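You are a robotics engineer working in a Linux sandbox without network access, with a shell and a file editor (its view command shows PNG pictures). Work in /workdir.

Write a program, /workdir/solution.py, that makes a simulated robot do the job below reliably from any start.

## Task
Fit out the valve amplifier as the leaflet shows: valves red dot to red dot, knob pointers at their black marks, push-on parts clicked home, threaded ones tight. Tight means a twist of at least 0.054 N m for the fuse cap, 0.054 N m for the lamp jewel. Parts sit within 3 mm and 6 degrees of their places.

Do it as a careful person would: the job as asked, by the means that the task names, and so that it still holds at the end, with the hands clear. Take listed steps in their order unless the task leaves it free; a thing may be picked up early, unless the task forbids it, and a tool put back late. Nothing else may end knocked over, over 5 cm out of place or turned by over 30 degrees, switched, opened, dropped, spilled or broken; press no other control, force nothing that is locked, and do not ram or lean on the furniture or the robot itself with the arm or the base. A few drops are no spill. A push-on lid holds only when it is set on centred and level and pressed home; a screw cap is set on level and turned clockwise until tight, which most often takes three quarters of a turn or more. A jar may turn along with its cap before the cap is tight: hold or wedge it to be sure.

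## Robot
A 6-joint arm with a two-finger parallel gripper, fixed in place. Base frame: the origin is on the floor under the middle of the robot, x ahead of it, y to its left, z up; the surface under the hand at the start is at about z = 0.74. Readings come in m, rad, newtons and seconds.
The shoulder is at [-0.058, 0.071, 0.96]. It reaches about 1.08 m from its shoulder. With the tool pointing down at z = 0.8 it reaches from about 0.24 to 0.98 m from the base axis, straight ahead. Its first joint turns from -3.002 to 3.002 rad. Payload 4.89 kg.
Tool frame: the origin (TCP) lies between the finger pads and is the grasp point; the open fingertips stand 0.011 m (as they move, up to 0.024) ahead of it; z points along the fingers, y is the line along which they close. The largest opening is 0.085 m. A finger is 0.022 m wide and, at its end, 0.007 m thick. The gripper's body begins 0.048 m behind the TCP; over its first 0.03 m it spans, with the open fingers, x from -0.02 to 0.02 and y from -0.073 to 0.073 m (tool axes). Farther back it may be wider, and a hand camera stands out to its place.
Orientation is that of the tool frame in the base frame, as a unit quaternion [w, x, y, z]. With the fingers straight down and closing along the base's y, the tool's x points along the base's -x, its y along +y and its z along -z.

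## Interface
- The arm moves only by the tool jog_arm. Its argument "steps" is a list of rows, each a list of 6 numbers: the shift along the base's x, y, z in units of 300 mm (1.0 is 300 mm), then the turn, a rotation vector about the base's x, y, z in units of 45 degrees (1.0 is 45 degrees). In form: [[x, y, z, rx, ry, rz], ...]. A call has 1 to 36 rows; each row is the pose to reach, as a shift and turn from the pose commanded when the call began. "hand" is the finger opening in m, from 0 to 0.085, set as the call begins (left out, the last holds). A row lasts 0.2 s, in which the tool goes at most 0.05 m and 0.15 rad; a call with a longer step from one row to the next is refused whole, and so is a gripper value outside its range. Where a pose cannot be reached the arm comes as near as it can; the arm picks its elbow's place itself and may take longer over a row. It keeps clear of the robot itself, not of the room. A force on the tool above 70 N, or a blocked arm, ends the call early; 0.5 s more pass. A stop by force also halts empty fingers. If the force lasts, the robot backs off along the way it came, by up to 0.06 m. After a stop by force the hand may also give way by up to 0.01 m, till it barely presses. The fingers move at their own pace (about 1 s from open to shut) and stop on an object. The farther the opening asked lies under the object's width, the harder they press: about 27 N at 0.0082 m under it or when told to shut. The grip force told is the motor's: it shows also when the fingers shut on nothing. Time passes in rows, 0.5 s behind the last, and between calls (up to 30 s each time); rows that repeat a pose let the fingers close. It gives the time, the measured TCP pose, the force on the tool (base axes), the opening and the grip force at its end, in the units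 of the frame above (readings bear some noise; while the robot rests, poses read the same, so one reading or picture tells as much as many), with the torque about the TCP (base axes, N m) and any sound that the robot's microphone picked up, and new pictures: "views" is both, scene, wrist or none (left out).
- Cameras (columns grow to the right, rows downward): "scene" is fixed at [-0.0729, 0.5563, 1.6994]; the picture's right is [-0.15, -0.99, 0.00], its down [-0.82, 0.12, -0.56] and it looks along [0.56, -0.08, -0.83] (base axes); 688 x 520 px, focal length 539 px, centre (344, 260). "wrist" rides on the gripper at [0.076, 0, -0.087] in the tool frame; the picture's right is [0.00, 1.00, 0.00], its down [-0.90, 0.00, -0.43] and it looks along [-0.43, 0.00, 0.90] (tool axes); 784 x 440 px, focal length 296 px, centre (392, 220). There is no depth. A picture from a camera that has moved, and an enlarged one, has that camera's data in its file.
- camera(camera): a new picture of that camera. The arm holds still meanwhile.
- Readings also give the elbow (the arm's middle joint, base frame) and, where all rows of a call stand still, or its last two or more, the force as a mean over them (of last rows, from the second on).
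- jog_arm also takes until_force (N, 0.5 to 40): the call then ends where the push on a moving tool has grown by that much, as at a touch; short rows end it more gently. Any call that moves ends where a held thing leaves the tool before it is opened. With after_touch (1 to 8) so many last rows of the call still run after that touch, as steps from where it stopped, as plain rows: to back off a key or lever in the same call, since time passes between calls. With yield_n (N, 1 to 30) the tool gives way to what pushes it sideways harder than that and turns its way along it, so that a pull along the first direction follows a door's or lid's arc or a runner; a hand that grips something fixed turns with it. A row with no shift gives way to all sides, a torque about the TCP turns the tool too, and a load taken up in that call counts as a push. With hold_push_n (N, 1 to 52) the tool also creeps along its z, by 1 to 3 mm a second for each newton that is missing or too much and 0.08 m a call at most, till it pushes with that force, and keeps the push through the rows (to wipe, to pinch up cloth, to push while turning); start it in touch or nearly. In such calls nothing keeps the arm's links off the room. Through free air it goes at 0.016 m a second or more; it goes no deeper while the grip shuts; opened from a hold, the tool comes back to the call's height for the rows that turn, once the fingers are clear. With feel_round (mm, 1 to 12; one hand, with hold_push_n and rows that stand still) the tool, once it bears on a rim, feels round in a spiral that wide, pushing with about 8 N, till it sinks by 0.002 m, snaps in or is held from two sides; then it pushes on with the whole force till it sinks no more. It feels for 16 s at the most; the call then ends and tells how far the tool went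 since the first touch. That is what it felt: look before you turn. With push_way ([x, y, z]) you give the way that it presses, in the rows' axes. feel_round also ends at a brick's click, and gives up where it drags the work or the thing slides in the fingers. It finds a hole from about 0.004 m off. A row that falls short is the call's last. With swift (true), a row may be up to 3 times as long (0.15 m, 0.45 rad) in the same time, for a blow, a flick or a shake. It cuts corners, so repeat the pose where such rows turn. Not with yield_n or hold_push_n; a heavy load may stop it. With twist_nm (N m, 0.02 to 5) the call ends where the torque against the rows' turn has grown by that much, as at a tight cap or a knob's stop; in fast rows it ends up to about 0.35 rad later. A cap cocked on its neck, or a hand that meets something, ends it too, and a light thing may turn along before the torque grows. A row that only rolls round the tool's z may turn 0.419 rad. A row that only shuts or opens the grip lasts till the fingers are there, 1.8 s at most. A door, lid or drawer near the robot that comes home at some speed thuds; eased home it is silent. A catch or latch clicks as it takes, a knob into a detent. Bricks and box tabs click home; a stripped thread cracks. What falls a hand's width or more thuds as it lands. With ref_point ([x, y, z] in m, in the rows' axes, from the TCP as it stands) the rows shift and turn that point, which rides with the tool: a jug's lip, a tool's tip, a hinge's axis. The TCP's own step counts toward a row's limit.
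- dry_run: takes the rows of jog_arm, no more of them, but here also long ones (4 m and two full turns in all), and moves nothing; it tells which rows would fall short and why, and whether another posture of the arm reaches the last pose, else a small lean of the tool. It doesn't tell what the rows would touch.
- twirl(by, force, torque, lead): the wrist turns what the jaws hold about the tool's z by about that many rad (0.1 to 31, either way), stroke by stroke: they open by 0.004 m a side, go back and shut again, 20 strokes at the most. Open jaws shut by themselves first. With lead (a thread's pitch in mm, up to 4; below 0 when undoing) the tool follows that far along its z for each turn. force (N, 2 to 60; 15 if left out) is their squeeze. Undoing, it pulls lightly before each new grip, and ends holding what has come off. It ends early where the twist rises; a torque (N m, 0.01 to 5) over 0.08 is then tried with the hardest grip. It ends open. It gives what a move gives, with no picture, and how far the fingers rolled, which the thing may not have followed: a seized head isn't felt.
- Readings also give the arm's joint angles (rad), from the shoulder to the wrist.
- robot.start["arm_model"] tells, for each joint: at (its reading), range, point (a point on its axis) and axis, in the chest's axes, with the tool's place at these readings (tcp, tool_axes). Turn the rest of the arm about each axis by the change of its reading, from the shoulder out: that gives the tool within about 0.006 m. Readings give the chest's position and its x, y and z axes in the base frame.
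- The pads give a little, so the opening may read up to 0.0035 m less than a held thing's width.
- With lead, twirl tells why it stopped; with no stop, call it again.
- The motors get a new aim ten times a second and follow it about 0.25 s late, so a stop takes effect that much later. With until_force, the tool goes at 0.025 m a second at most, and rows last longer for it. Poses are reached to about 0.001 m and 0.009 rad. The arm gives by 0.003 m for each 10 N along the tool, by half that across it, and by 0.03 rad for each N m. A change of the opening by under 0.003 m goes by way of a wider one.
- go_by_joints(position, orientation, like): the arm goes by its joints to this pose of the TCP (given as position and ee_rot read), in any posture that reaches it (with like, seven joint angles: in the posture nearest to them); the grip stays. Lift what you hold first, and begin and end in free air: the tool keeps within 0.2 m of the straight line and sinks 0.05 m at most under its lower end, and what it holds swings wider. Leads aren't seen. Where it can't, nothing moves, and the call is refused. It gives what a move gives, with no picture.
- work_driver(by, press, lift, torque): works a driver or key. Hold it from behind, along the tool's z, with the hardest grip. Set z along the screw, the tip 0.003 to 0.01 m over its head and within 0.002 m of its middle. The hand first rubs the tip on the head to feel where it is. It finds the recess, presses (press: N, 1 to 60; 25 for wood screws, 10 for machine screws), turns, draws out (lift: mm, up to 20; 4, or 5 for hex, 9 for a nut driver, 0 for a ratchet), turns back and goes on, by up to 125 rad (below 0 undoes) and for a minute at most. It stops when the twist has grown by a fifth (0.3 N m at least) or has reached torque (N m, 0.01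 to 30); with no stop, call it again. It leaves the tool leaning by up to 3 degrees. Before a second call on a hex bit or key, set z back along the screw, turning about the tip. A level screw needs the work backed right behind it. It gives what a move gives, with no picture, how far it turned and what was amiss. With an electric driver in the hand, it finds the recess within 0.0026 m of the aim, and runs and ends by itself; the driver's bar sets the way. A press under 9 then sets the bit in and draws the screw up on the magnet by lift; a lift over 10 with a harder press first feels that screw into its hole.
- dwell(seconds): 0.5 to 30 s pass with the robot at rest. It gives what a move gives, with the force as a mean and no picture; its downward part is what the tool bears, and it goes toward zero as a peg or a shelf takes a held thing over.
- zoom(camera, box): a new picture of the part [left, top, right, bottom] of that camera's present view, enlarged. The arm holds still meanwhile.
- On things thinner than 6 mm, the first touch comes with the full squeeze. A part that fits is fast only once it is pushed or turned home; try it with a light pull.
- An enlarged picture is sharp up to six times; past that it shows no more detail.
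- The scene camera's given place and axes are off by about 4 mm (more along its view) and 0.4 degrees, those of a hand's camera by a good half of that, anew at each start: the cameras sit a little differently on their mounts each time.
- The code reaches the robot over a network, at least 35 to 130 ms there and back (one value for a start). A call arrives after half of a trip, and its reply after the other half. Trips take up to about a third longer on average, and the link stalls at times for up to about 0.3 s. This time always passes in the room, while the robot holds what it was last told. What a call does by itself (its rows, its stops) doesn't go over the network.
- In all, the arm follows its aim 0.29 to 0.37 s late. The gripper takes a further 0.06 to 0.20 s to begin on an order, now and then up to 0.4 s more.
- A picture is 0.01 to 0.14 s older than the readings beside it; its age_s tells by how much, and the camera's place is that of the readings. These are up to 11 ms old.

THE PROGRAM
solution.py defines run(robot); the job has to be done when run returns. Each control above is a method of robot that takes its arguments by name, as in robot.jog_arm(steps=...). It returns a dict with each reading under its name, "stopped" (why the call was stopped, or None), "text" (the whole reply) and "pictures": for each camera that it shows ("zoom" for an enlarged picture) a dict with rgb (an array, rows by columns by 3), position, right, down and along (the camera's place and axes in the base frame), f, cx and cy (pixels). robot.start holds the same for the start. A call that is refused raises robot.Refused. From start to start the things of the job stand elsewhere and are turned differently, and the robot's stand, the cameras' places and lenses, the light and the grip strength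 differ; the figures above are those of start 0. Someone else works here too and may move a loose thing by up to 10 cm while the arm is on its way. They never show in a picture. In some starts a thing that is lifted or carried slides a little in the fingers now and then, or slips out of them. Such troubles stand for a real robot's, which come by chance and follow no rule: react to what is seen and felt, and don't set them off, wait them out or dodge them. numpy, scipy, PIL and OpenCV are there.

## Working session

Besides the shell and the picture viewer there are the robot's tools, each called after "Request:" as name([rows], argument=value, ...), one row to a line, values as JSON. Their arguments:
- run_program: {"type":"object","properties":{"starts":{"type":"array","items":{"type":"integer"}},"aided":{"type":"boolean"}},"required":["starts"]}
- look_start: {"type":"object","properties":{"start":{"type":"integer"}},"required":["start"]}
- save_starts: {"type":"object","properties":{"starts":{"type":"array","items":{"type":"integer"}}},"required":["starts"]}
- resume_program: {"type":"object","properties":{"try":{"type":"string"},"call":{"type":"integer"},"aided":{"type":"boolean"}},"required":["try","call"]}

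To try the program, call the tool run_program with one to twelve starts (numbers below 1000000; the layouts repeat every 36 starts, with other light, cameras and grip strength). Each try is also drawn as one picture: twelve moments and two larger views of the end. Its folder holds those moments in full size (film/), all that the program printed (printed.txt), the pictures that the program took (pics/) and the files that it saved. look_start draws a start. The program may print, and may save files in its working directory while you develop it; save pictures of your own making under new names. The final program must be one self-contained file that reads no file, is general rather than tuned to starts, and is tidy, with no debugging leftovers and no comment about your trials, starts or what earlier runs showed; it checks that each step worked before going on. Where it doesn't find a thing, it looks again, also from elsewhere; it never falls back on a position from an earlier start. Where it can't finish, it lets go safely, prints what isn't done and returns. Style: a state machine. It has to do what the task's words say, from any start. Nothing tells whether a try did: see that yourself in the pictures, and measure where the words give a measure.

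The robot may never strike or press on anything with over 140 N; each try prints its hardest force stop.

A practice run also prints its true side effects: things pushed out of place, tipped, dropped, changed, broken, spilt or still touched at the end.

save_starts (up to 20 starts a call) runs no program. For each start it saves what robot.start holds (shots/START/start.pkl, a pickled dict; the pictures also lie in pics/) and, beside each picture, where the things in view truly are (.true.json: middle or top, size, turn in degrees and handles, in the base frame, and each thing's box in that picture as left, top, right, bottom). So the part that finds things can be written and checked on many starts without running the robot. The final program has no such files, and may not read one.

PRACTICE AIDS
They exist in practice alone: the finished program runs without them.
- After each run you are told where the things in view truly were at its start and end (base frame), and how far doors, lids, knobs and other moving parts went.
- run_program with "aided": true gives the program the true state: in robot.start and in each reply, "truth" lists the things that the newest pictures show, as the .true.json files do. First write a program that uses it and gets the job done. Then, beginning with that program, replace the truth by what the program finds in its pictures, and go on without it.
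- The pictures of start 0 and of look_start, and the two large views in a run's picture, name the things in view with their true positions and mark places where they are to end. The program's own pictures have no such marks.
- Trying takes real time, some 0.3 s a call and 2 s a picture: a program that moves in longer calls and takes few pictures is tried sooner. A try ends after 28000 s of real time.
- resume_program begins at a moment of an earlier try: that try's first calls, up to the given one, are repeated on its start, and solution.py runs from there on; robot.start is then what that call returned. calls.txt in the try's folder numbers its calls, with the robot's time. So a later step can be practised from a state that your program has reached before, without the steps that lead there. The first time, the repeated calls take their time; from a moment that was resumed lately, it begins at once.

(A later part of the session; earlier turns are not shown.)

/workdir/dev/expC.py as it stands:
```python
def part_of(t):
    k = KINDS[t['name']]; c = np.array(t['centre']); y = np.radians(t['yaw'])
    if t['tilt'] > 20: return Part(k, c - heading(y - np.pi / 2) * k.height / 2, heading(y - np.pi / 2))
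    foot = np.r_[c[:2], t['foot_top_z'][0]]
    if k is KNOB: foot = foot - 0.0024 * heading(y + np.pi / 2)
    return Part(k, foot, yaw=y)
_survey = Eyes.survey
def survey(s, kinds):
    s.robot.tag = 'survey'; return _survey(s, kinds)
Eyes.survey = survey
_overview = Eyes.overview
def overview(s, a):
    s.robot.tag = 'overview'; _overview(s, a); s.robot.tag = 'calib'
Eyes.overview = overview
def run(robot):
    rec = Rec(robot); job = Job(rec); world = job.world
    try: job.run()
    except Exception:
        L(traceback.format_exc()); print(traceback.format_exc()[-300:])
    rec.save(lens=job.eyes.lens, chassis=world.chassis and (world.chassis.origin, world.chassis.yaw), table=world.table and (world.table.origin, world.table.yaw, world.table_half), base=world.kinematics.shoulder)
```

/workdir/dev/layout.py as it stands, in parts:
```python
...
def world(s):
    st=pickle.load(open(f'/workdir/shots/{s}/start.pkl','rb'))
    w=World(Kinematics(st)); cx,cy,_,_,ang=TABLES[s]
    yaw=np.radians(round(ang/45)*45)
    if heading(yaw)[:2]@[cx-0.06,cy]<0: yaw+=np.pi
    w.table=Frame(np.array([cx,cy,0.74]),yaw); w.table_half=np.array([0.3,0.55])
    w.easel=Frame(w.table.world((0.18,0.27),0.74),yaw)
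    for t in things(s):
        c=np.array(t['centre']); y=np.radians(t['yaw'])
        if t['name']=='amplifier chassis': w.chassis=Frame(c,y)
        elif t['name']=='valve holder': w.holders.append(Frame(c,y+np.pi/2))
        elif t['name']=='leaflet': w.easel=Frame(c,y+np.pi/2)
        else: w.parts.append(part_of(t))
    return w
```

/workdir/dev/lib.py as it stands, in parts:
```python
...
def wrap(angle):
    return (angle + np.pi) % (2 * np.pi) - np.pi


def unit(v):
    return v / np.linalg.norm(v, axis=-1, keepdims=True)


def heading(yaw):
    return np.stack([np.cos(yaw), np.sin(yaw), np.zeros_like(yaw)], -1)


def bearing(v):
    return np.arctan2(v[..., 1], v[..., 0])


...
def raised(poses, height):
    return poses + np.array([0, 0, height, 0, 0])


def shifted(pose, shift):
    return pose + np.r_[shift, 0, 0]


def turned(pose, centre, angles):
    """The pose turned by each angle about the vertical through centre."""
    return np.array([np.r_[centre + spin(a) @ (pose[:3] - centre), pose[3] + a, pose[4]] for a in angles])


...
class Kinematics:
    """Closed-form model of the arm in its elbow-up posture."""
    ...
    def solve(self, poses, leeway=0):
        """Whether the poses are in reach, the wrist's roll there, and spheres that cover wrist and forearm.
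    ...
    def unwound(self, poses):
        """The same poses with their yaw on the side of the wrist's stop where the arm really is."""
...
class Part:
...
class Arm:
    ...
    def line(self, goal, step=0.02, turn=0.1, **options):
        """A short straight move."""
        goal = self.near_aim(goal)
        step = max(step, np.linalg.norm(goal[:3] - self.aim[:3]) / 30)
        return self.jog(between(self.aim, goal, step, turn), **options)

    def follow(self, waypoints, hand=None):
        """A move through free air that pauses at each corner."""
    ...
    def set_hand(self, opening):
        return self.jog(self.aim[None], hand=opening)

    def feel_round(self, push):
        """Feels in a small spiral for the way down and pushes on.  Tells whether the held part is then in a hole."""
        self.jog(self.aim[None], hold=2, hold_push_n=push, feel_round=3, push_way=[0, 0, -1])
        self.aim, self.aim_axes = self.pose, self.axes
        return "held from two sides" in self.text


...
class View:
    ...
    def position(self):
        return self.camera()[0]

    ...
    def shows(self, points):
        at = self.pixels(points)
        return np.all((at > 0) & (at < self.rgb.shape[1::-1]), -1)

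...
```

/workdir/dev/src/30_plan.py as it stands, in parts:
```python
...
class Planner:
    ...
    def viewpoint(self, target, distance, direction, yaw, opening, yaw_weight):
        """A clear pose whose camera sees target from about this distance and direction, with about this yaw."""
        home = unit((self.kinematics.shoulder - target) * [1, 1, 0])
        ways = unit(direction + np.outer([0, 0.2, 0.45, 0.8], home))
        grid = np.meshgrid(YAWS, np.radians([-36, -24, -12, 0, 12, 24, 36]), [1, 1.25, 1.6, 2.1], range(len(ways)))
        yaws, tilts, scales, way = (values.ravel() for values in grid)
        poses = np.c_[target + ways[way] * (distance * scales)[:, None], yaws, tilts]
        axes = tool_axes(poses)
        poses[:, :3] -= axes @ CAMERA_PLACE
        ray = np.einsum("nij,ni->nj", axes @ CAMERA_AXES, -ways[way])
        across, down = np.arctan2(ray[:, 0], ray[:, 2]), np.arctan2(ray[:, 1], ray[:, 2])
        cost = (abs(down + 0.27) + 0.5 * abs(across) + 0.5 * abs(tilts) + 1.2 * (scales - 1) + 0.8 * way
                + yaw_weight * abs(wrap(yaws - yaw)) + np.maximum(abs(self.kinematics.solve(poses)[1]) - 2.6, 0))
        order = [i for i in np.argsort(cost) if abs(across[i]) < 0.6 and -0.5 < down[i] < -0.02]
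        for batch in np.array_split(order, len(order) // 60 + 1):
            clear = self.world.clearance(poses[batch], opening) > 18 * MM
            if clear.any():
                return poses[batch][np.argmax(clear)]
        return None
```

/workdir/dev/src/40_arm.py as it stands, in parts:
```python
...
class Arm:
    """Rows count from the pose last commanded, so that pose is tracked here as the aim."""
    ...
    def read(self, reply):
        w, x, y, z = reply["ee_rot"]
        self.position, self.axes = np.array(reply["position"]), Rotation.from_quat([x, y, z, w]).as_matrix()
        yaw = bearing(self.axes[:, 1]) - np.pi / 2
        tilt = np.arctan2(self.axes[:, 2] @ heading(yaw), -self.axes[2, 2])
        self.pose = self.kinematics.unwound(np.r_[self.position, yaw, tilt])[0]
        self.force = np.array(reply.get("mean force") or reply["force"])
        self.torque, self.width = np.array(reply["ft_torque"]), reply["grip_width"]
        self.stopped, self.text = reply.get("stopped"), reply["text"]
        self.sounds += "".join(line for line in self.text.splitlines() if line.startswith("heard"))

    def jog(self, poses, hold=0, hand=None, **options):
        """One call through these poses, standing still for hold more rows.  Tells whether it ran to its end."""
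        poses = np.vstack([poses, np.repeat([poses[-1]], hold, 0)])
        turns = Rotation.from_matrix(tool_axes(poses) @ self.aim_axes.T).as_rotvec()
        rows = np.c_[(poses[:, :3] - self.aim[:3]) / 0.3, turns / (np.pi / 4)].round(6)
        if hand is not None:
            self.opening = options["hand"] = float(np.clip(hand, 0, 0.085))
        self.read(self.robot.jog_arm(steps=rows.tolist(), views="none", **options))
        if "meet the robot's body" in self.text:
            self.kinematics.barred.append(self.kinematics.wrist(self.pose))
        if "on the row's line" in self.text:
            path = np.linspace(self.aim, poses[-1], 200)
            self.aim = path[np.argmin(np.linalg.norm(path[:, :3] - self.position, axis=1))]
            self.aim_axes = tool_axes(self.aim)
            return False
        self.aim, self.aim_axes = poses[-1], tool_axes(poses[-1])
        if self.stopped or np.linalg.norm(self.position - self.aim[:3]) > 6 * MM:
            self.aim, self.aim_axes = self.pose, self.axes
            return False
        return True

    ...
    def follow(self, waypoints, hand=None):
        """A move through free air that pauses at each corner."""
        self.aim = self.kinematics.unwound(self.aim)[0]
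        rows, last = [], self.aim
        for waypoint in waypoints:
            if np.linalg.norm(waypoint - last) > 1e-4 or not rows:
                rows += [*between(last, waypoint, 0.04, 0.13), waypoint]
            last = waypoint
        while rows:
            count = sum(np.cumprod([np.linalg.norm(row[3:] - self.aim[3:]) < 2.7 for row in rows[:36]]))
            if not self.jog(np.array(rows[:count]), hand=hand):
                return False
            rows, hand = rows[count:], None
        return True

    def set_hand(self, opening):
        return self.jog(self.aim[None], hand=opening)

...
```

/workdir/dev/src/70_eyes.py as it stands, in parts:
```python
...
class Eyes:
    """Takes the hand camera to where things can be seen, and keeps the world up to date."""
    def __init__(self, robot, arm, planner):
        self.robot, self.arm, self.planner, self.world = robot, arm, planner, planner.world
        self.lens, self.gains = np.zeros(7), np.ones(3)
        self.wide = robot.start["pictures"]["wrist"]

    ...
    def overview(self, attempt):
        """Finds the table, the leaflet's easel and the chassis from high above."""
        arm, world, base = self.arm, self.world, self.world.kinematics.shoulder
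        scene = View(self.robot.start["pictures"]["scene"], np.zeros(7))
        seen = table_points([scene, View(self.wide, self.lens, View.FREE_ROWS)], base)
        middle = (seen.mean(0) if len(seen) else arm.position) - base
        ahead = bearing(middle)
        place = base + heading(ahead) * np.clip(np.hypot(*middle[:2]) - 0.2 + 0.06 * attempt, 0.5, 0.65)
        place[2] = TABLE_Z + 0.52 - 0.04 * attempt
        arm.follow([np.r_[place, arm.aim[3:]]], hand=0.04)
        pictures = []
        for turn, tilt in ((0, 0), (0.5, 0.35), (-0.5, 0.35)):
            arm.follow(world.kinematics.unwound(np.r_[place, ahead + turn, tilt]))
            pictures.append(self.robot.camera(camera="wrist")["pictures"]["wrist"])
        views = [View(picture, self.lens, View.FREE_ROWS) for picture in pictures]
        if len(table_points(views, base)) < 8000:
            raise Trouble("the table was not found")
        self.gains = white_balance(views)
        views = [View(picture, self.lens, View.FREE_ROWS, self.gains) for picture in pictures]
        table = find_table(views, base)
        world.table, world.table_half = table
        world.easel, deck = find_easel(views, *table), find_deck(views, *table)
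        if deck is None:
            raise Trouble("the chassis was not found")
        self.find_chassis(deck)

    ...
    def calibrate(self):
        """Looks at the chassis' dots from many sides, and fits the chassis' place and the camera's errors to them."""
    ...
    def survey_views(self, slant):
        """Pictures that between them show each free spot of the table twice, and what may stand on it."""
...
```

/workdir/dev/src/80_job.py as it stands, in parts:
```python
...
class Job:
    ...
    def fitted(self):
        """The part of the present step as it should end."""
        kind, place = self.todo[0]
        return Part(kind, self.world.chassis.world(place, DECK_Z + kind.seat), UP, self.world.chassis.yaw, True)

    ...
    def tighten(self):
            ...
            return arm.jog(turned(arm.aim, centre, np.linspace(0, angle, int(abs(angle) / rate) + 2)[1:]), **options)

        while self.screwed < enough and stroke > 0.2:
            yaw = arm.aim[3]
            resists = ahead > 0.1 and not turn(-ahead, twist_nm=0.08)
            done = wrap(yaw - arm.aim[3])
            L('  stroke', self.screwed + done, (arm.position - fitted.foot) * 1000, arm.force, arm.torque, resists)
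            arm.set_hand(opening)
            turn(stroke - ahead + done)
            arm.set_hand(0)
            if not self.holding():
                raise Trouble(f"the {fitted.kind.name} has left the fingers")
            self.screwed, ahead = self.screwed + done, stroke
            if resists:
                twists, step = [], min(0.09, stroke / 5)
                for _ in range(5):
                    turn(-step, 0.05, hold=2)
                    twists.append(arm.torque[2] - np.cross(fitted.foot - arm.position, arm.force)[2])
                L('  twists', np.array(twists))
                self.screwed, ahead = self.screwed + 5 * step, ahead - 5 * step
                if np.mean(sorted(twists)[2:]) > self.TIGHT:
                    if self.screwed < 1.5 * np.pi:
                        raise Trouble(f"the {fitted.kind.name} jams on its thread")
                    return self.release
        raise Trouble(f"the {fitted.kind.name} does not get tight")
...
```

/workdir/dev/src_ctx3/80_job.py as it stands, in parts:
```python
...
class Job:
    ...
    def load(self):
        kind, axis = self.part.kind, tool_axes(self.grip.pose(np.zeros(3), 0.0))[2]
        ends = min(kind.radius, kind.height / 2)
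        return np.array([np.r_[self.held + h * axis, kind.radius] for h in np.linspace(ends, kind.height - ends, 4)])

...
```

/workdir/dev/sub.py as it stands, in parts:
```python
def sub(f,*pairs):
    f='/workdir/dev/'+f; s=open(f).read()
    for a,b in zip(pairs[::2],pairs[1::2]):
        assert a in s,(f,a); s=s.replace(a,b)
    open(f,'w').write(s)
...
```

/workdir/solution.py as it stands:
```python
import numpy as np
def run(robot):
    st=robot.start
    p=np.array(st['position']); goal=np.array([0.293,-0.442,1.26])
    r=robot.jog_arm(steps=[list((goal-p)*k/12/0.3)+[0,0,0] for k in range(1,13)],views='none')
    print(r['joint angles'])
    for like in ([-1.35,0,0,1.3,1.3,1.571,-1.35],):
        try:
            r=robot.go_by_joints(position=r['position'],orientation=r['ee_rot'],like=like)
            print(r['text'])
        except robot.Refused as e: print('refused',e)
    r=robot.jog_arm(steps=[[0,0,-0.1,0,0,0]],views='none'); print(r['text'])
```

Request:
run_program(starts=[247])

```text
start 247: the program ran to its end; ended at 10 s after 3 calls; force stops 0; side effects: none; picture: runs/022_start247/film.png
truly, at the start (base frame, m): amplifier chassis middle [0.38, -0.543, 0.805], turned -43.0 degrees; small valve middle [0.537, -0.126, 0.766], turned 23.0 degrees; valve shield middle [0.384, -0.239, 0.769], turned -168.0 degrees; small valve middle [0.524, -0.26, 0.779], turned -169.0 degrees; valve shield middle [0.463, -0.37, 0.769], turned -147.0 degrees; small valve middle [0.563, -0.291, 0.779], turned -69.0 degrees; valve shield middle [0.606, -0.145, 0.769], turned -9.0 degrees; output valve middle [0.274, -0.652, 0.782], turned 169.0 degrees; output valve middle [0.327, -0.772, 0.782], turned -138.0 degrees; rectifier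 valve middle [0.125, -0.642, 0.797], turned -114.0 degrees; pointer knob middle [0.059, -0.7, 0.748], turned 167.0 degrees; pointer knob middle [0.28, -0.856, 0.748], turned 170.0 degrees; pointer knob middle [0.176, -0.834, 0.748], turned 8.0 degrees; fuse cap middle [-0.041, -0.764, 0.751], turned 63.0 degrees; lamp jewel middle [0.16, -0.541, 0.749], turned 32.0 degrees
truly, at the end (base frame, m): amplifier chassis middle [0.38, -0.543, 0.805], turned -43.0 degrees; small valve middle [0.537, -0.126, 0.766], turned 23.0 degrees; valve shield middle [0.384, -0.239, 0.769], turned -168.0 degrees; small valve middle [0.524, -0.26, 0.779], turned -169.0 degrees; valve shield middle [0.463, -0.37, 0.769], turned -147.0 degrees; small valve middle [0.563, -0.291, 0.779], turned -69.0 degrees; valve shield middle [0.606, -0.145, 0.769], turned -9.0 degrees; output valve middle [0.274, -0.652, 0.782], turned 169.0 degrees; output valve middle [0.327, -0.772, 0.782], turned -138.0 degrees; rectifier valve middle [0.125, -0.642, 0.797], turned -114.0 degrees; pointer knob middle [0.059, -0.7, 0.748], turned 167.0 degrees; pointer knob middle [0.28, -0.856, 0.748], turned 170.0 degrees; pointer knob middle [0.176, -0.834, 0.748], turned 8.0 degrees; fuse cap middle [-0.041, -0.764, 0.751], turned 63.0 degrees; lamp jewel middle [0.16, -0.541, 0.749], turned 32.0 degrees
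[-1.354, 0.597, 0.0, 0.466, 4.204, -1.573, 1.785]
time: 8.8
position: [0.2938, -0.4413, 1.2601]
ee_rot: [-0.003, 0.001, 1.0, 0.0]
force: [-0.2, -0.6, 0.2]
ft_torque: [0.02, 0.03, -0.01]
grip_width: 0.0851
gripper_force: 0.0
joint angles: [-1.353, 0.017, 0.0, 1.248, 1.265, 1.576, -1.351]
elbow: [0.0672, -0.007, 1.3856]
chest position: [0.0002, -0.0001, 0.9602]
chest axes: [[1.0, 0.0, 0.0], [0.0, 1.0, 0.0], [0.0, 0.0, 1.0]]
time: 9.7
position: [0.2923, -0.4424, 1.229]
ee_rot: [-0.002, 0.001, 1.0, 0.001]
force: [0.1, 1.0, -0.2]
ft_torque: [0.0, -0.02, -0.02]
grip_width: 0.0851
gripper_force: 0.0
joint angles: [-1.356, 0.0, 0.0, 1.349, 1.346, 1.574, -1.354]
elbow: [0.0682, 0.0013, 1.3856]
joints allow a turn about the tool's z of: [4.363, -1.571]
chest position: [0.0002, -0.0001, 0.9602]
chest axes: [[1.0, 0.0, 0.0], [0.0, 1.0, 0.0], [0.0, 0.0, 1.0]]
```

Request:
save_starts(starts=[427,463,499,535,571,607,395,431,467,503,539,575,363,399,435,471,407,443,479,515])

```text
shots/427: start.pkl, pics/000_scene.true.json, pics/000_wrist.true.json
shots/463: start.pkl, pics/000_scene.true.json, pics/000_wrist.true.json
shots/499: start.pkl, pics/000_scene.true.json, pics/000_wrist.true.json
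shots/535: start.pkl, pics/000_scene.true.json, pics/000_wrist.true.json
shots/571: start.pkl, pics/000_scene.true.json, pics/000_wrist.true.json
shots/607: start.pkl, pics/000_scene.true.json, pics/000_wrist.true.json
shots/395: start.pkl, pics/000_scene.true.json, pics/000_wrist.true.json
shots/431: start.pkl, pics/000_scene.true.json, pics/000_wrist.true.json
shots/467: start.pkl, pics/000_scene.true.json, pics/000_wrist.true.json
shots/503: start.pkl, pics/000_scene.true.json, pics/000_wrist.true.json
shots/539: start.pkl, pics/000_scene.true.json, pics/000_wrist.true.json
shots/575: start.pkl, pics/000_scene.true.json, pics/000_wrist.true.json
shots/363: start.pkl, pics/000_scene.true.json, pics/000_wrist.true.json
shots/399: start.pkl, pics/000_scene.true.json, pics/000_wrist.true.json
shots/435: start.pkl, pics/000_scene.true.json, pics/000_wrist.true.json
shots/471: start.pkl, pics/000_scene.true.json, pics/000_wrist.true.json
shots/407: start.pkl, pics/000_scene.true.json, pics/000_wrist.true.json
shots/443: start.pkl, pics/000_scene.true.json, pics/000_wrist.true.json
shots/479: start.pkl, pics/000_scene.true.json, pics/000_wrist.true.json
shots/515: start.pkl, pics/000_scene.true.json, pics/000_wrist.true.json
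```

Request:
save_starts(starts=[272,308,344,380,416,452,288,324,360,396,294,330,366,402,301,337,373,409,445,481])

```text
shots/272: start.pkl, pics/000_scene.true.json, pics/000_wrist.true.json
shots/308: start.pkl, pics/000_scene.true.json, pics/000_wrist.true.json
shots/344: start.pkl, pics/000_scene.true.json, pics/000_wrist.true.json
shots/380: start.pkl, pics/000_scene.true.json, pics/000_wrist.true.json
shots/416: start.pkl, pics/000_scene.true.json, pics/000_wrist.true.json
shots/452: start.pkl, pics/000_scene.true.json, pics/000_wrist.true.json
shots/288: start.pkl, pics/000_scene.true.json, pics/000_wrist.true.json
shots/324: start.pkl, pics/000_scene.true.json, pics/000_wrist.true.json
shots/360: start.pkl, pics/000_scene.true.json, pics/000_wrist.true.json
shots/396: start.pkl, pics/000_scene.true.json, pics/000_wrist.true.json
shots/294: start.pkl, pics/000_scene.true.json, pics/000_wrist.true.json
shots/330: start.pkl, pics/000_scene.true.json, pics/000_wrist.true.json
shots/366: start.pkl, pics/000_scene.true.json, pics/000_wrist.true.json
shots/402: start.pkl, pics/000_scene.true.json, pics/000_wrist.true.json
shots/301: start.pkl, pics/000_scene.true.json, pics/000_wrist.true.json
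shots/337: start.pkl, pics/000_scene.true.json, pics/000_wrist.true.json
shots/373: start.pkl, pics/000_scene.true.json, pics/000_wrist.true.json
shots/409: start.pkl, pics/000_scene.true.json, pics/000_wrist.true.json
shots/445: start.pkl, pics/000_scene.true.json, pics/000_wrist.true.json
shots/481: start.pkl, pics/000_scene.true.json, pics/000_wrist.true.json
```

```bash
cd /workdir; python3 - <<'E'
import pickle,numpy as np,json,glob,os
np.set_printoptions(precision=3,suppress=True,linewidth=200)
ss=sorted([int(os.path.basename(d)) for d in glob.glob('shots/*')],key=lambda s:(s%36,s)); P=[]
for s in ss:
    st=pickle.load(open(f'shots/{s}/start.pkl','rb')); j=np.array(st['joint angles']); P.append(np.r_[st['position'],j[0]])
    if j[5]<1 or abs(j[0])>1.7 or abs(j[0]-j[6])>0.1: print(s%36,s,np.array(st['position']),np.array(st['ee_rot']),j)
P=np.array(P); print(len(P),P.min(0),P.max(0))
st=pickle.load(open(f'shots/247/start.pkl','rb')); print(st['arm_model'])
E
```

```text
1 37 [ 0.107 -0.607  1.053] [0. 0. 1. 0.] [-1.716  0.26   0.     1.503  1.765  1.571 -1.716]
3 399 [ 0.079 -0.555  1.095] [ 0.     0.     1.    -0.001] [-1.782  0.117  0.     1.569  1.686  1.571 -1.782]
3 471 [ 0.054 -0.604  1.069] [0. 0. 1. 0.] [-1.805  0.243  0.     1.485  1.728  1.571 -1.805]
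11 407 [ 0.102 -0.503  1.055] [0. 0. 1. 0.] [-1.756  0.012  0.     1.785  1.798  1.571 -1.754]
11 443 [ 0.023 -0.56   1.109] [0. 0. 1. 0.] [-1.878  0.127  0.     1.52   1.648  1.571 -1.878]
31 247 [-0.059 -0.557  1.124] [0. 0. 1. 0.] [-2.019  0.688  0.     0.686  4.513 -1.571  1.122]
31 535 [ 0.113 -0.465  1.084] [0. 0. 1. 0.] [-1.749 -0.093  0.     1.81   1.717  1.571 -1.749]
35 359 [ 0.07  -0.484  1.031] [0. 0. 1. 0.] [-1.831 -0.026  0.     1.885  1.859  1.571 -1.829]
102 [-0.105 -0.607  1.013 -2.019] [0.646 0.605 1.124 1.642]
{'at': [-2.0197, 0.68749, 0.0, 0.68504, 4.51412, -1.5708, 1.12172], 'range': [[-2.96706, 2.96706], [-1.65806, 1.95477], [0.0, 0.0], [0.03491, 2.86234], [-1.15192, 4.76475], [-2.96706, 2.96706], [-3.05433, 3.05433]], 'point': [[0.06, 0.0, 0.0], [0.1843, -0.0599, 0.0], [0.1843, -0.0599, 0.0], [-0.0507, -0.246, 0.3284], [-0.2175, -0.5923, 0.4056], [-0.1031, -0.6474, 0.4056], [-0.0597, -0.5573, 0.3056]], 'axis': [[0.0, 0.0, 1.0], [0.901, -0.4339, 0.0], [0.0, 0.0, 0.0], [0.901, -0.4339, 0.0], [-0.901, 0.4339, 0.0], [-0.4339, -0.901, 0.0], [0.0, 0.0, -1.0]], 'slides': [False, False, False, False, False, False, False], 'tcp': [-0.0597, -0.5573, 0.1636], 'tool_axes': [[-1.0, -0.0002, 0.0], [-0.0002, 1.0, 0.0], [0.0, 0.0, -1.0]]}
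```

View /workdir/runs/022_start247/film.png

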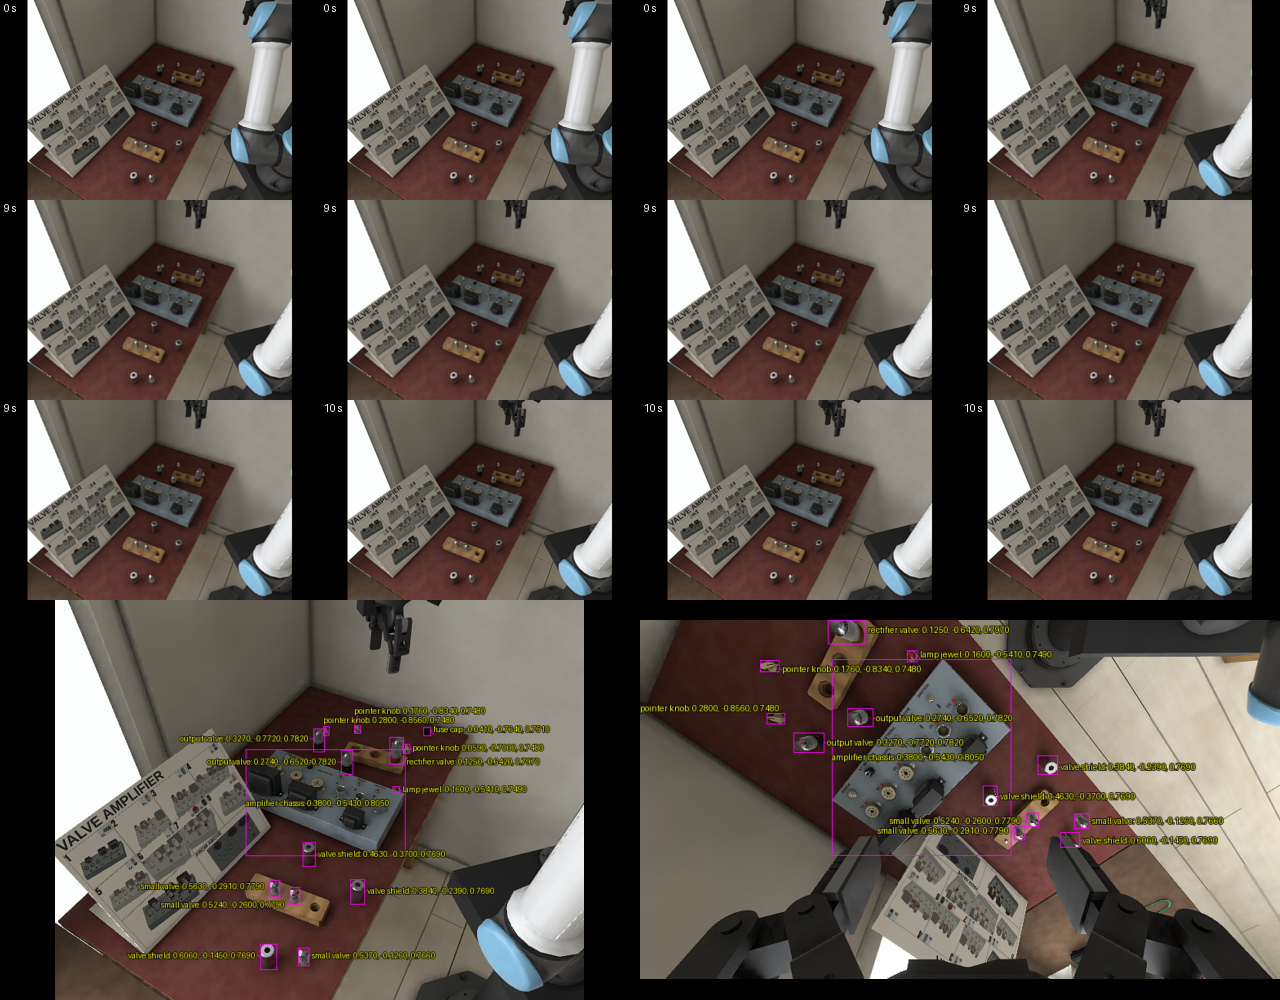

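```bash
cd /workdir; cat > dev/expE.py <<'E'

def L(*a): pass
def run(robot):
    st=robot.start; arm=Arm(robot,Kinematics(st))
    def show(tag): print(tag,((arm.position-arm.aim[:3])*1000).round(2),arm.force,arm.stopped,'|',[l for l in arm.text.splitlines() if not l.startswith(('time','position','ee_rot','ft_','grip','joint','elbow','chest'))])
    arm.follow([raised(arm.aim,0)]); 
    arm.line(raised(arm.aim,-1*MM),hold=2); show('null')
    seat=arm.position.copy()
    arm.feel_round(4); show('felt')
    arm.line(raised(arm.aim,-0.8*MM)); show('down')
    arm.set_hand(0.024); show('open')
    arm.line(raised(arm.aim,10*MM),hold=2); show('up')
    arm.follow([shifted(arm.aim,(0,0,0.1))]); arm.follow([shifted(arm.aim,(0.5,0,0))]); show('far')
E
cat dev/src/[0-4]*.py dev/expE.py > solution.py; sed -i 's/^    arm.follow(\[raised(arm.aim,0)\]); $//' solution.py; grep -n "33[5-9] " runs/020_start231/calls.txt
```

```text
335:335 708.9 s jog_arm
336:336 711.1 s jog_arm
337:337 715.7 s jog_arm
338:338 733.0 s jog_arm
339:339 733.8 s jog_arm
```

Request:
resume_program(try="020_start231", call=337)

```text
start 231: the program ran to its end; ended at 730 s after 7 calls; force stops 1, the hardest at 70 N; side effects: none; picture: runs/025_start231/film.png
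truly, at the start (base frame, m): amplifier chassis middle [0.695, -0.391, 0.805], turned -175.0 degrees; small valve middle [0.446, -0.083, 0.766], turned -138.0 degrees; valve shield middle [0.504, 0.075, 0.769], turned -18.0 degrees; small valve middle [0.537, 0.002, 0.766], turned -89.0 degrees; valve shield middle [0.525, -0.215, 0.769], turned -131.0 degrees; small valve middle [0.687, -0.048, 0.766], turned 47.0 degrees; valve shield middle [0.671, 0.121, 0.769], turned 48.0 degrees; output valve middle [0.581, -0.585, 0.788], turned -125.0 degrees; output valve middle [0.642, -0.59, 0.788], turned -50.0 degrees; rectifier valve middle [0.437, -0.668, 0.756], turned -155.0 degrees; pointer knob middle [0.608, -0.686, 0.748], turned 167.0 degrees; pointer knob middle [0.553, -0.73, 0.748], turned -101.0 degrees; pointer knob middle [0.67, -0.723, 0.748], turned -127.0 degrees; fuse cap middle [0.738, -0.713, 0.751], turned -131.0 degrees; lamp jewel middle [0.552, -0.671, 0.749], turned -17.0 degrees; valve holder middle [0.581, -0.585, 0.753], turned -95.0 degrees
truly, at the end (base frame, m): amplifier chassis middle [0.695, -0.391, 0.805], turned -175.0 degrees; glass fuse middle [0.615, -0.33, 0.814], turned 150.0 degrees; valve shield middle [0.745, -0.379, 0.831], turned 177.0 degrees; valve shield middle [0.854, -0.369, 0.831], turned -86.0 degrees; small valve middle [0.854, -0.369, 0.826], turned -176.0 degrees; valve shield middle [0.799, -0.374, 0.831], turned -7.0 degrees; output valve middle [0.61, -0.391, 0.841], turned -174.0 degrees; output valve middle [0.675, -0.385, 0.841], turned -172.0 degrees; rectifier valve middle [0.545, -0.396, 0.85], turned 170.0 degrees; pointer knob middle [0.608, -0.686, 0.748], turned 167.0 degrees; pointer knob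 middle [0.553, -0.73, 0.748], turned -101.0 degrees; pointer knob middle [0.67, -0.723, 0.748], turned -127.0 degrees; fuse cap middle [0.741, -0.717, 0.751], turned -131.0 degrees; lamp jewel middle [0.552, -0.671, 0.749], turned -17.0 degrees; leaflet middle [0.834, -0.034, 0.873], turned -90.0 degrees
null [0.1 0.1 0.9] [ 0.19 -0.02  2.47] None | ['force: [0.7, 1.0, 2.8]', 'mean force: [0.19, -0.02, 2.47]']
felt [0. 0. 0.] [-0.51  0.42  4.09] None | ['force: [-1.6, -0.3, 4.0]', 'mean force: [-0.51, 0.42, 4.09]', 'the tool went since the first touch: [-0.0023, 0.0018, -0.0008]']
down [0.  0.  0.8] [-0.3  0.1  4.9] None | ['force: [-0.3, 0.1, 4.9]']
open [0.  0.1 0.9] [-0.06  0.21  0.44] None | ['force: [0.0, 0.6, -0.8]', 'mean force: [-0.06, 0.21, 0.44]']
up [ 0.   0.  -0.9] [ 0.12  0.27 -0.07] None | ['force: [0.2, -0.4, -0.8]', 'mean force: [0.12, 0.27, -0.07]']
far [0. 0. 0.] [-0.1 -0.3 -0.1] stopped in row 9: the force on the tool passed its limit at 70 N (the readings are from after the stop); the commanded pose is now the measured one | ['force: [-0.1, -0.3, -0.1]', 'out of reach, approached as far as the arm can: row 9 (row 9: joint 3 at its end (1 is at the shoulder); short by 0.033 m and 0.0 rad)', 'stops so far: 1, the hardest at 70 N', 'stopped in row 9: the force on the tool passed its limit at 70 N (the readings are from after the stop); the commanded pose is now the measured one']
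```

```bash
cd /workdir; for d in runs/01[67]* runs/020*; do grep -B3 -A5 "STATE tighten" $d/log.txt | grep -v "^--\|STATE\|window\|lowered" | cut -c1-150 | sed "s|^|${d:5} |" ; done | awk '/felt/{f=($3=="False")} f' | head -90
```

```text
020_start231   felt False [-0.469, 0.0223, 0.1911] [0.54, 0.13, 3.14] 
020_start231   stroke 1.62 [3.8642, 0.8169, 33.7] [6.3, -0.8, 0.7] [0.02, -0.1, 0.02] False
020_start231   stroke 4.41 [6.6642, 0.7169, 33.0] [17.3, 1.2, 0.5] [0.01, -0.33, 0.0] False
020_start231   stroke 7.2 [6.3642, 0.7169, 33.3] [17.3, -0.6, 0.5] [-0.01, -0.32, -0.01] False
020_start231   stroke 9.99 [6.8642, 0.8169, 32.8] [18.7, -0.1, -1.2] [0.0, -0.34, 0.0] False
020_start231    hover [0.0] [0.0]
020_start231 gripped [-0.2358, -0.1831, 0.4139] 0.0176 [1.69, -0.17, 0.35]
020_start231   stroke 27.84 [-0.3358, 0.1169, 31.2] [-0.5, 0.0, 2.4] [-0.01, 0.03, 0.0] False
020_start231    call 396 t 884.9 tighten stopped in row 6: the torque grew by the amount asked; the commanded pose is now the measured one
020_start231   stroke 28.4941 [-0.0358, 0.1169, 29.9] [0.4, 0.1, 0.1] [-0.03, -0.01, -0.06] True
020_start231   twists [0.1134, 0.0831, 0.1808, 0.1902, 0.0895]
020_start231    call 472 t 1041.3 enter the tool went since the first touch: [0.0001, 0.0, 0.0] | stopped in row 3: it sank and bears again, or is held from two si
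020_start232   felt False [0.5927, -0.3065, 1.0012] [-0.11, -0.2, 3.18] 
020_start232   stroke 0.81 [0.0734, -0.4397, 27.8] [-3.5, 3.9, 6.9] [0.06, 0.07, 0.02] False
020_start232   stroke 2.76 [-0.2266, -0.3397, 26.4] [-3.9, 3.4, 1.3] [0.02, 0.01, 0.0] False
020_start232   stroke 4.71 [-0.5266, -0.0397, 25.4] [-3.7, 1.1, 0.1] [-0.06, 0.12, 0.01] False
020_start232   stroke 6.66 [0.4734, -0.5397, 26.0] [3.2, -1.0, 0.2] [-0.07, 0.05, 0.01] False
020_start233    call 319 t 678.9 enter the tool went since the first touch: [0.0008, 0.0014, -0.0046] | stopped in row 3: it sank and bears again, or is held from 
```

```bash
cd /workdir/dev; cp -r src src_ctx5; python3 - <<'E'
from sub import *
sub('src/30_plan.py','''        ways = unit(direction + np.outer([0, 0.2, 0.45, 0.8], home))
''','''        leans = np.array([0, 0.2, -0.2, 0.45, -0.45, 0.8, -0.8])
        ways = unit(direction + np.outer(leans, home))
''','1.2 * (scales - 1) + 0.8 * way\n','1.2 * (scales - 1) + 3.5 * abs(leans[way])\n')
sub('src/40_arm.py','''        rows = np.c_[(poses[:, :3] - self.aim[:3]) / 0.3, turns / (np.pi / 4)].round(6)
''','''        rows = np.c_[(poses[:, :3] - self.aim[:3]) / 0.3, turns / (np.pi / 4)]
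        squaring_up = np.linspace(0, rows[0], int(np.linalg.norm(turns[0]) / 0.149) + 2)[1:-1]
        rows = np.vstack([squaring_up, rows]).round(6)
''','for row in rows[:36]]','for row in rows[:32]]',
'''        self.torque, self.width = np.array(reply["ft_torque"]), reply["grip_width"]
''','''        self.torque, self.width = np.array(reply["ft_torque"]), reply["grip_width"]
        self.joints = np.array(reply["joint angles"])
''',
'''    def set_hand(self, opening):
''','''    def take_usual_posture(self, place):
        """Goes by the joints to this place if the arm is not in the posture that Kinematics describes."""
        turn = bearing(place - self.kinematics.shoulder) - 0.27
        usual = np.array([turn, 0.1, 0, 1.2, 1.3, np.pi / 2, turn])
        if abs(self.joints - usual)[:6].max() > 1.5:
            self.read(self.robot.go_by_joints(position=place.tolist(), orientation=[0, 0, 1, 0], like=usual.tolist()))
            self.aim, self.aim_axes = self.pose, self.axes

    def set_hand(self, opening):
''')
sub('src/70_eyes.py','''0.2 + 0.06 * attempt, 0.5, 0.65)
        place[2] = TABLE_Z + 0.52 - 0.04 * attempt
        arm.follow([np.r_[place, arm.aim[3:]]], hand=0.04)
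''','''0.2 + 0.05 * (attempt % 3), 0.5, 0.65)
        place[2] = TABLE_Z + 0.52 - 0.05 * (attempt % 2)
        arm.follow([np.r_[place, arm.aim[3:]]], hand=0.04)
        arm.take_usual_posture(place)
''')
E
cat > look_test.py <<'E'
from layout import *
import time,solution
class Fake:
    """kinematic stand-in: blank pictures with true geometry"""
    def __init__(s,st):
        s.start=st; s.p=np.array(st['position']); w,x,y,z=st['ee_rot']; s.R=Rotation.from_quat([x,y,z,w]); s.t=0; s.wide=st['pictures']['wrist']
    def reply(s):
        x,y,z,w=s.R.as_quat(); return dict(position=s.p.copy(),ee_rot=[w,x,y,z],force=[0,0,0],ft_torque=[0,0,0],grip_width=0.04,text='',stopped=None,**{'joint angles':[0]*7})
    def jog_arm(s,steps,**k):
        a=np.array(steps); assert len(a)<=36
        assert np.linalg.norm(np.diff(np.vstack([[0]*3,a[:,:3]]),axis=0),axis=1).max()*0.3<=0.05
        R=Rotation.from_rotvec(np.vstack([[0]*3,a[:,3:]])*np.pi/4); assert (R[1:]*R[:-1].inv()).magnitude().max()<=0.15
        s.p=s.p+a[-1,:3]*0.3; s.R=R[-1]*s.R; s.t+=0.2*len(a)+0.6; return s.reply()
    def zoom(s,camera,box):
        A=s.R.as_matrix(); C=A@CAMERA_AXES; l,t,r,b=box
        return dict(pictures=dict(zoom=dict(rgb=np.zeros((b-t,r-l,3)),position=s.p+A@CAMERA_PLACE,right=C[:,0],down=C[:,1],along=C[:,2],f=s.wide['f'],cx=s.wide['cx']-l,cy=s.wide['cy']-t)))
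for s in map(int,sys.argv[1:]):
    w=world(s); P=Planner(w); st=pickle.load(open(f'/workdir/shots/{s}/start.pkl','rb')); rob=Fake(st); arm=Arm(rob,w.kinematics); E=Eyes(rob,arm,P); out=[]; t0=time.time()
    base=w.kinematics.shoulder; mid=w.table.origin-base; ahead=bearing(mid); place=base+heading(ahead)*np.clip(np.hypot(*mid[:2])-0.2,0.5,0.65); place[2]=1.26
    arm.follow([np.r_[place,arm.aim[3:]]],hand=0.04); arm.follow(w.kinematics.unwound(np.r_[place,ahead-0.5,0.35]))
    parts,holders=w.parts,w.holders; w.parts,w.holders=[],[]
    look0=E.look
    def look(target,distance,margin,direction=UP,yaw=None):
        try: v=look0(target,distance,margin,direction,yaw)
        except Trouble as e: out.append(f'{tag}:{str(e)[:12]}'); return E.zoom(target,margin)
        d=v.position-target; off=np.degrees(np.arccos(min(1,unit(d)@unit(direction)))); far=np.linalg.norm(d)/distance
        if off>(12 if tag[0]=='m' else 26) or far>1.3: out.append(f'{tag}:{off:.0f}d,{far:.1f}x')
        if not v.shows(target): out.append(tag+':UNSEEN')
        return v
    E.look=look
    tag='find'; c=w.chassis; w.chassis=None
    for a in range(5): look(c.origin*(1,1,0)+DECK_Z*UP,0.42,0.25,UP+0.3*(a>0)*heading(a*np.pi/2))
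    w.chassis=c; tag='cal'
    try: E.calibrate()
    except Trouble: pass
    for sl in (0.12,0.35): tag='sur%d'%(sl*100); out.append('n=%d'%len(E.survey_views(sl)))
    w.parts,w.holders=parts,holders
    tag='chk'
    for x in (-0.09,0,0.08): look(c.world((x,-0.03),DECK_Z),0.25,0.11,UP+0.25*heading(c.yaw-np.pi/2))
    for p in parts+[Part(k,c.world(xy,DECK_Z+k.seat)) for k,xy in STEPS if k.keyed]:
        for a in range(3): tag='m%d'%a+p.kind.name[:3]; look(p.foot+p.kind.height*UP if p.upright else p.middle,0.2,0.03,UP+0.15*(a>0)*heading(3.0*a))
    print(s,'%.0fs'%(time.time()-t0),' '.join(out),flush=True)
E
./build.sh dev/rec.py dev/expC.py; (python3 look_test.py $(seq 0 17) > /tmp/l1.txt 2>&1 &  python3 look_test.py $(seq 18 35) > /tmp/l2.txt 2>&1; wait); cat /tmp/l1.txt /tmp/l2.txt
```

```text
1795 solution.py
0 5s n=24 sur35:27d,1.0x sur35:43d,1.0x sur35:43d,1.0x sur35:41d,1.0x n=24
1 5s n=24 sur35:26d,1.0x sur35:44d,1.0x sur35:42d,1.0x sur35:45d,1.0x n=24
2 5s n=24 sur35:26d,1.0x sur35:26d,1.0x sur35:43d,1.0x n=24
3 5s n=24 sur35:26d,1.0x n=24
4 5s n=24 sur35:43d,1.0x sur35:46d,1.0x sur35:there is no  n=24
5 6s n=24 sur35:26d,1.0x sur35:27d,1.0x sur35:45d,1.0x sur35:27d,1.0x n=24
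6 5s n=24 sur35:27d,1.0x sur35:27d,1.0x sur35:45d,1.0x n=24
7 5s n=24 sur35:44d,1.0x sur35:27d,1.0x n=24
8 7s sur12:41d,1.0x n=24 sur35:26d,1.0x sur35:26d,1.0x sur35:45d,1.0x n=24
9 6s n=24 sur35:44d,1.0x sur35:27d,1.0x sur35:27d,1.0x sur35:45d,1.0x sur35:27d,1.0x sur35:26d,1.0x n=24
10 5s n=24 sur35:43d,1.0x sur35:26d,1.0x n=24
11 6s n=24 sur35:26d,1.0x sur35:26d,1.0x n=24
12 7s n=24 sur35:40d,1.0x sur35:27d,1.0x n=24
13 7s n=24 sur35:44d,1.0x sur35:45d,1.0x n=24
14 7s n=24 sur35:26d,1.0x sur35:26d,1.0x n=24
15 7s n=24 sur35:there is no  sur35:there is no  n=24
16 7s n=24 sur35:26d,1.0x sur35:26d,1.0x n=24
17 5s n=24 sur35:26d,1.0x sur35:26d,1.0x sur35:44d,1.0x sur35:26d,1.0x sur35:26d,1.0x n=24
18 5s n=24 sur35:27d,1.0x n=24
19 5s n=24 sur35:26d,1.0x n=24
20 5s n=24 sur35:there is no  sur35:there is no  sur35:45d,1.0x n=24
21 5s n=24 sur35:there is no  sur35:26d,1.0x sur35:36d,1.0x n=24
22 5s n=24 sur35:26d,1.0x sur35:26d,1.0x sur35:26d,1.0x sur35:45d,1.0x sur35:26d,1.0x sur35:34d,1.0x n=24
23 5s sur12:41d,1.0x n=24 sur35:26d,1.0x sur35:there is no  sur35:there is no  n=24
24 5s n=24 sur35:27d,1.0x sur35:45d,1.0x n=24
25 5s n=24 sur35:27d,1.0x sur35:26d,1.0x n=24
26 5s n=24 sur35:26d,1.0x n=24
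27 5s n=24 sur35:46d,1.0x sur35:41d,1.0x n=24
28 5s n=24 sur35:40d,1.0x n=24
29 6s n=24 sur35:46d,1.0x sur35:26d,1.0x sur35:41d,1.0x sur35:44d,1.0x n=24
30 6s n=24 sur35:41d,1.0x n=24
31 7s n=24 sur35:there is no  sur35:26d,1.0x sur35:26d,1.0x sur35:27d,1.0x sur35:there is no  sur35:26d,1.0x n=24
32 6s n=24 n=24
33 8s n=24 sur35:26d,1.0x sur35:46d,1.0x sur35:26d,1.0x sur35:27d,1.0x n=24
34 6s n=24 sur35:26d,1.0x sur35:26d,1.0x n=24
35 5s n=24 sur35:26d,1.0x n=24
```

```bash
cd /workdir/dev; python3 - <<'E'
from sub import *
sub('src/30_plan.py','''        leans = np.array([0, 0.2, -0.2, 0.45, -0.45, 0.8, -0.8])
        ways = unit(direction + np.outer(leans, home))
''','''        ways = unit(np.vstack([way + np.outer([0, 0.2, -0.2, 0.45, -0.45, 0.8], home) for way in (direction, UP)]))
''','''        cost = (abs(down + 0.27) + 0.5 * abs(across) + 0.5 * abs(tilts) + 1.2 * (scales - 1) + 3.5 * abs(leans[way])
                + yaw_weight * abs(wrap(yaws - yaw)) + np.maximum(abs(self.kinematics.solve(poses)[1]) - 2.6, 0))
''','''        cost = (abs(down + 0.27) + 0.5 * abs(across) + 0.5 * abs(tilts) + 1.2 * (scales - 1)
                + 3.8 * np.linalg.norm(ways[way] - direction, axis=1) + yaw_weight * abs(wrap(yaws - yaw))
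                + np.maximum(abs(self.kinematics.solve(poses)[1]) - 2.6, 0))
''')
sub('src/80_job.py','''            turn(stroke - ahead + done)
            arm.set_hand(0)
''','''            turn(stroke - ahead + done)
            place = self.transfer.place
            error = (turned(place, fitted.foot, [arm.aim[3] - place[3]])[0, :3] - arm.position) * (1, 1, 0)
            if np.linalg.norm(error) > 1.5 * MM:  # the hand turns about a point beside the thread
                L('  recentre', error * 1000, arm.force)
                arm.line(shifted(arm.aim, error), step=1 * MM)
                centre = fitted.foot + arm.aim[:3] - arm.position
            arm.set_hand(0)
''')
E
./build.sh dev/rec.py dev/expC.py; (python3 look_test.py $(seq 0 17) > /tmp/l1.txt 2>&1 &  python3 look_test.py $(seq 18 35) > /tmp/l2.txt 2>&1; wait); cat /tmp/l1.txt /tmp/l2.txt | sed 's/sur35:2[0-9]d,1.0x//g'
```

```text
1801 solution.py
0 7s n=24  n=24
1 8s n=24  n=24
2 7s n=24  n=24
3 7s n=24  n=24
4 8s n=24 sur35:41d,1.0x n=24
5 8s n=24 n=24
6 7s n=24  sur35:30d,1.0x n=24
7 7s n=24  n=24
8 9s sur12:30d,1.0x n=24     n=24
9 8s n=24 sur35:41d,1.0x n=24
10 9s n=24 n=24
11 7s n=24 n=24
12 7s n=24 n=24
13 8s n=24 n=24
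14 7s n=24 n=24
15 6s n=24  n=24
16 6s n=24 n=24
17 7s n=24 sur35:40d,1.0x n=24
18 7s n=24 sur35:31d,1.0x n=24
19 7s n=24  sur35:30d,1.0x n=24
20 7s n=24 n=24
21 7s n=24 n=24
22 8s n=24 n=24
23 8s n=24 sur35:19d,2.1x n=24
24 7s n=24 n=24
25 7s n=24 n=24
26 9s n=24  n=24
27 7s n=24 sur35:43d,1.0x n=24
28 7s n=24 n=24
29 7s n=24  n=24
30 7s n=24  n=24
31 7s n=24  n=24
32 7s n=24  n=24
33 7s n=24   sur35:45d,1.0x n=24
34 7s n=24  n=24
35 6s n=24 n=24
```

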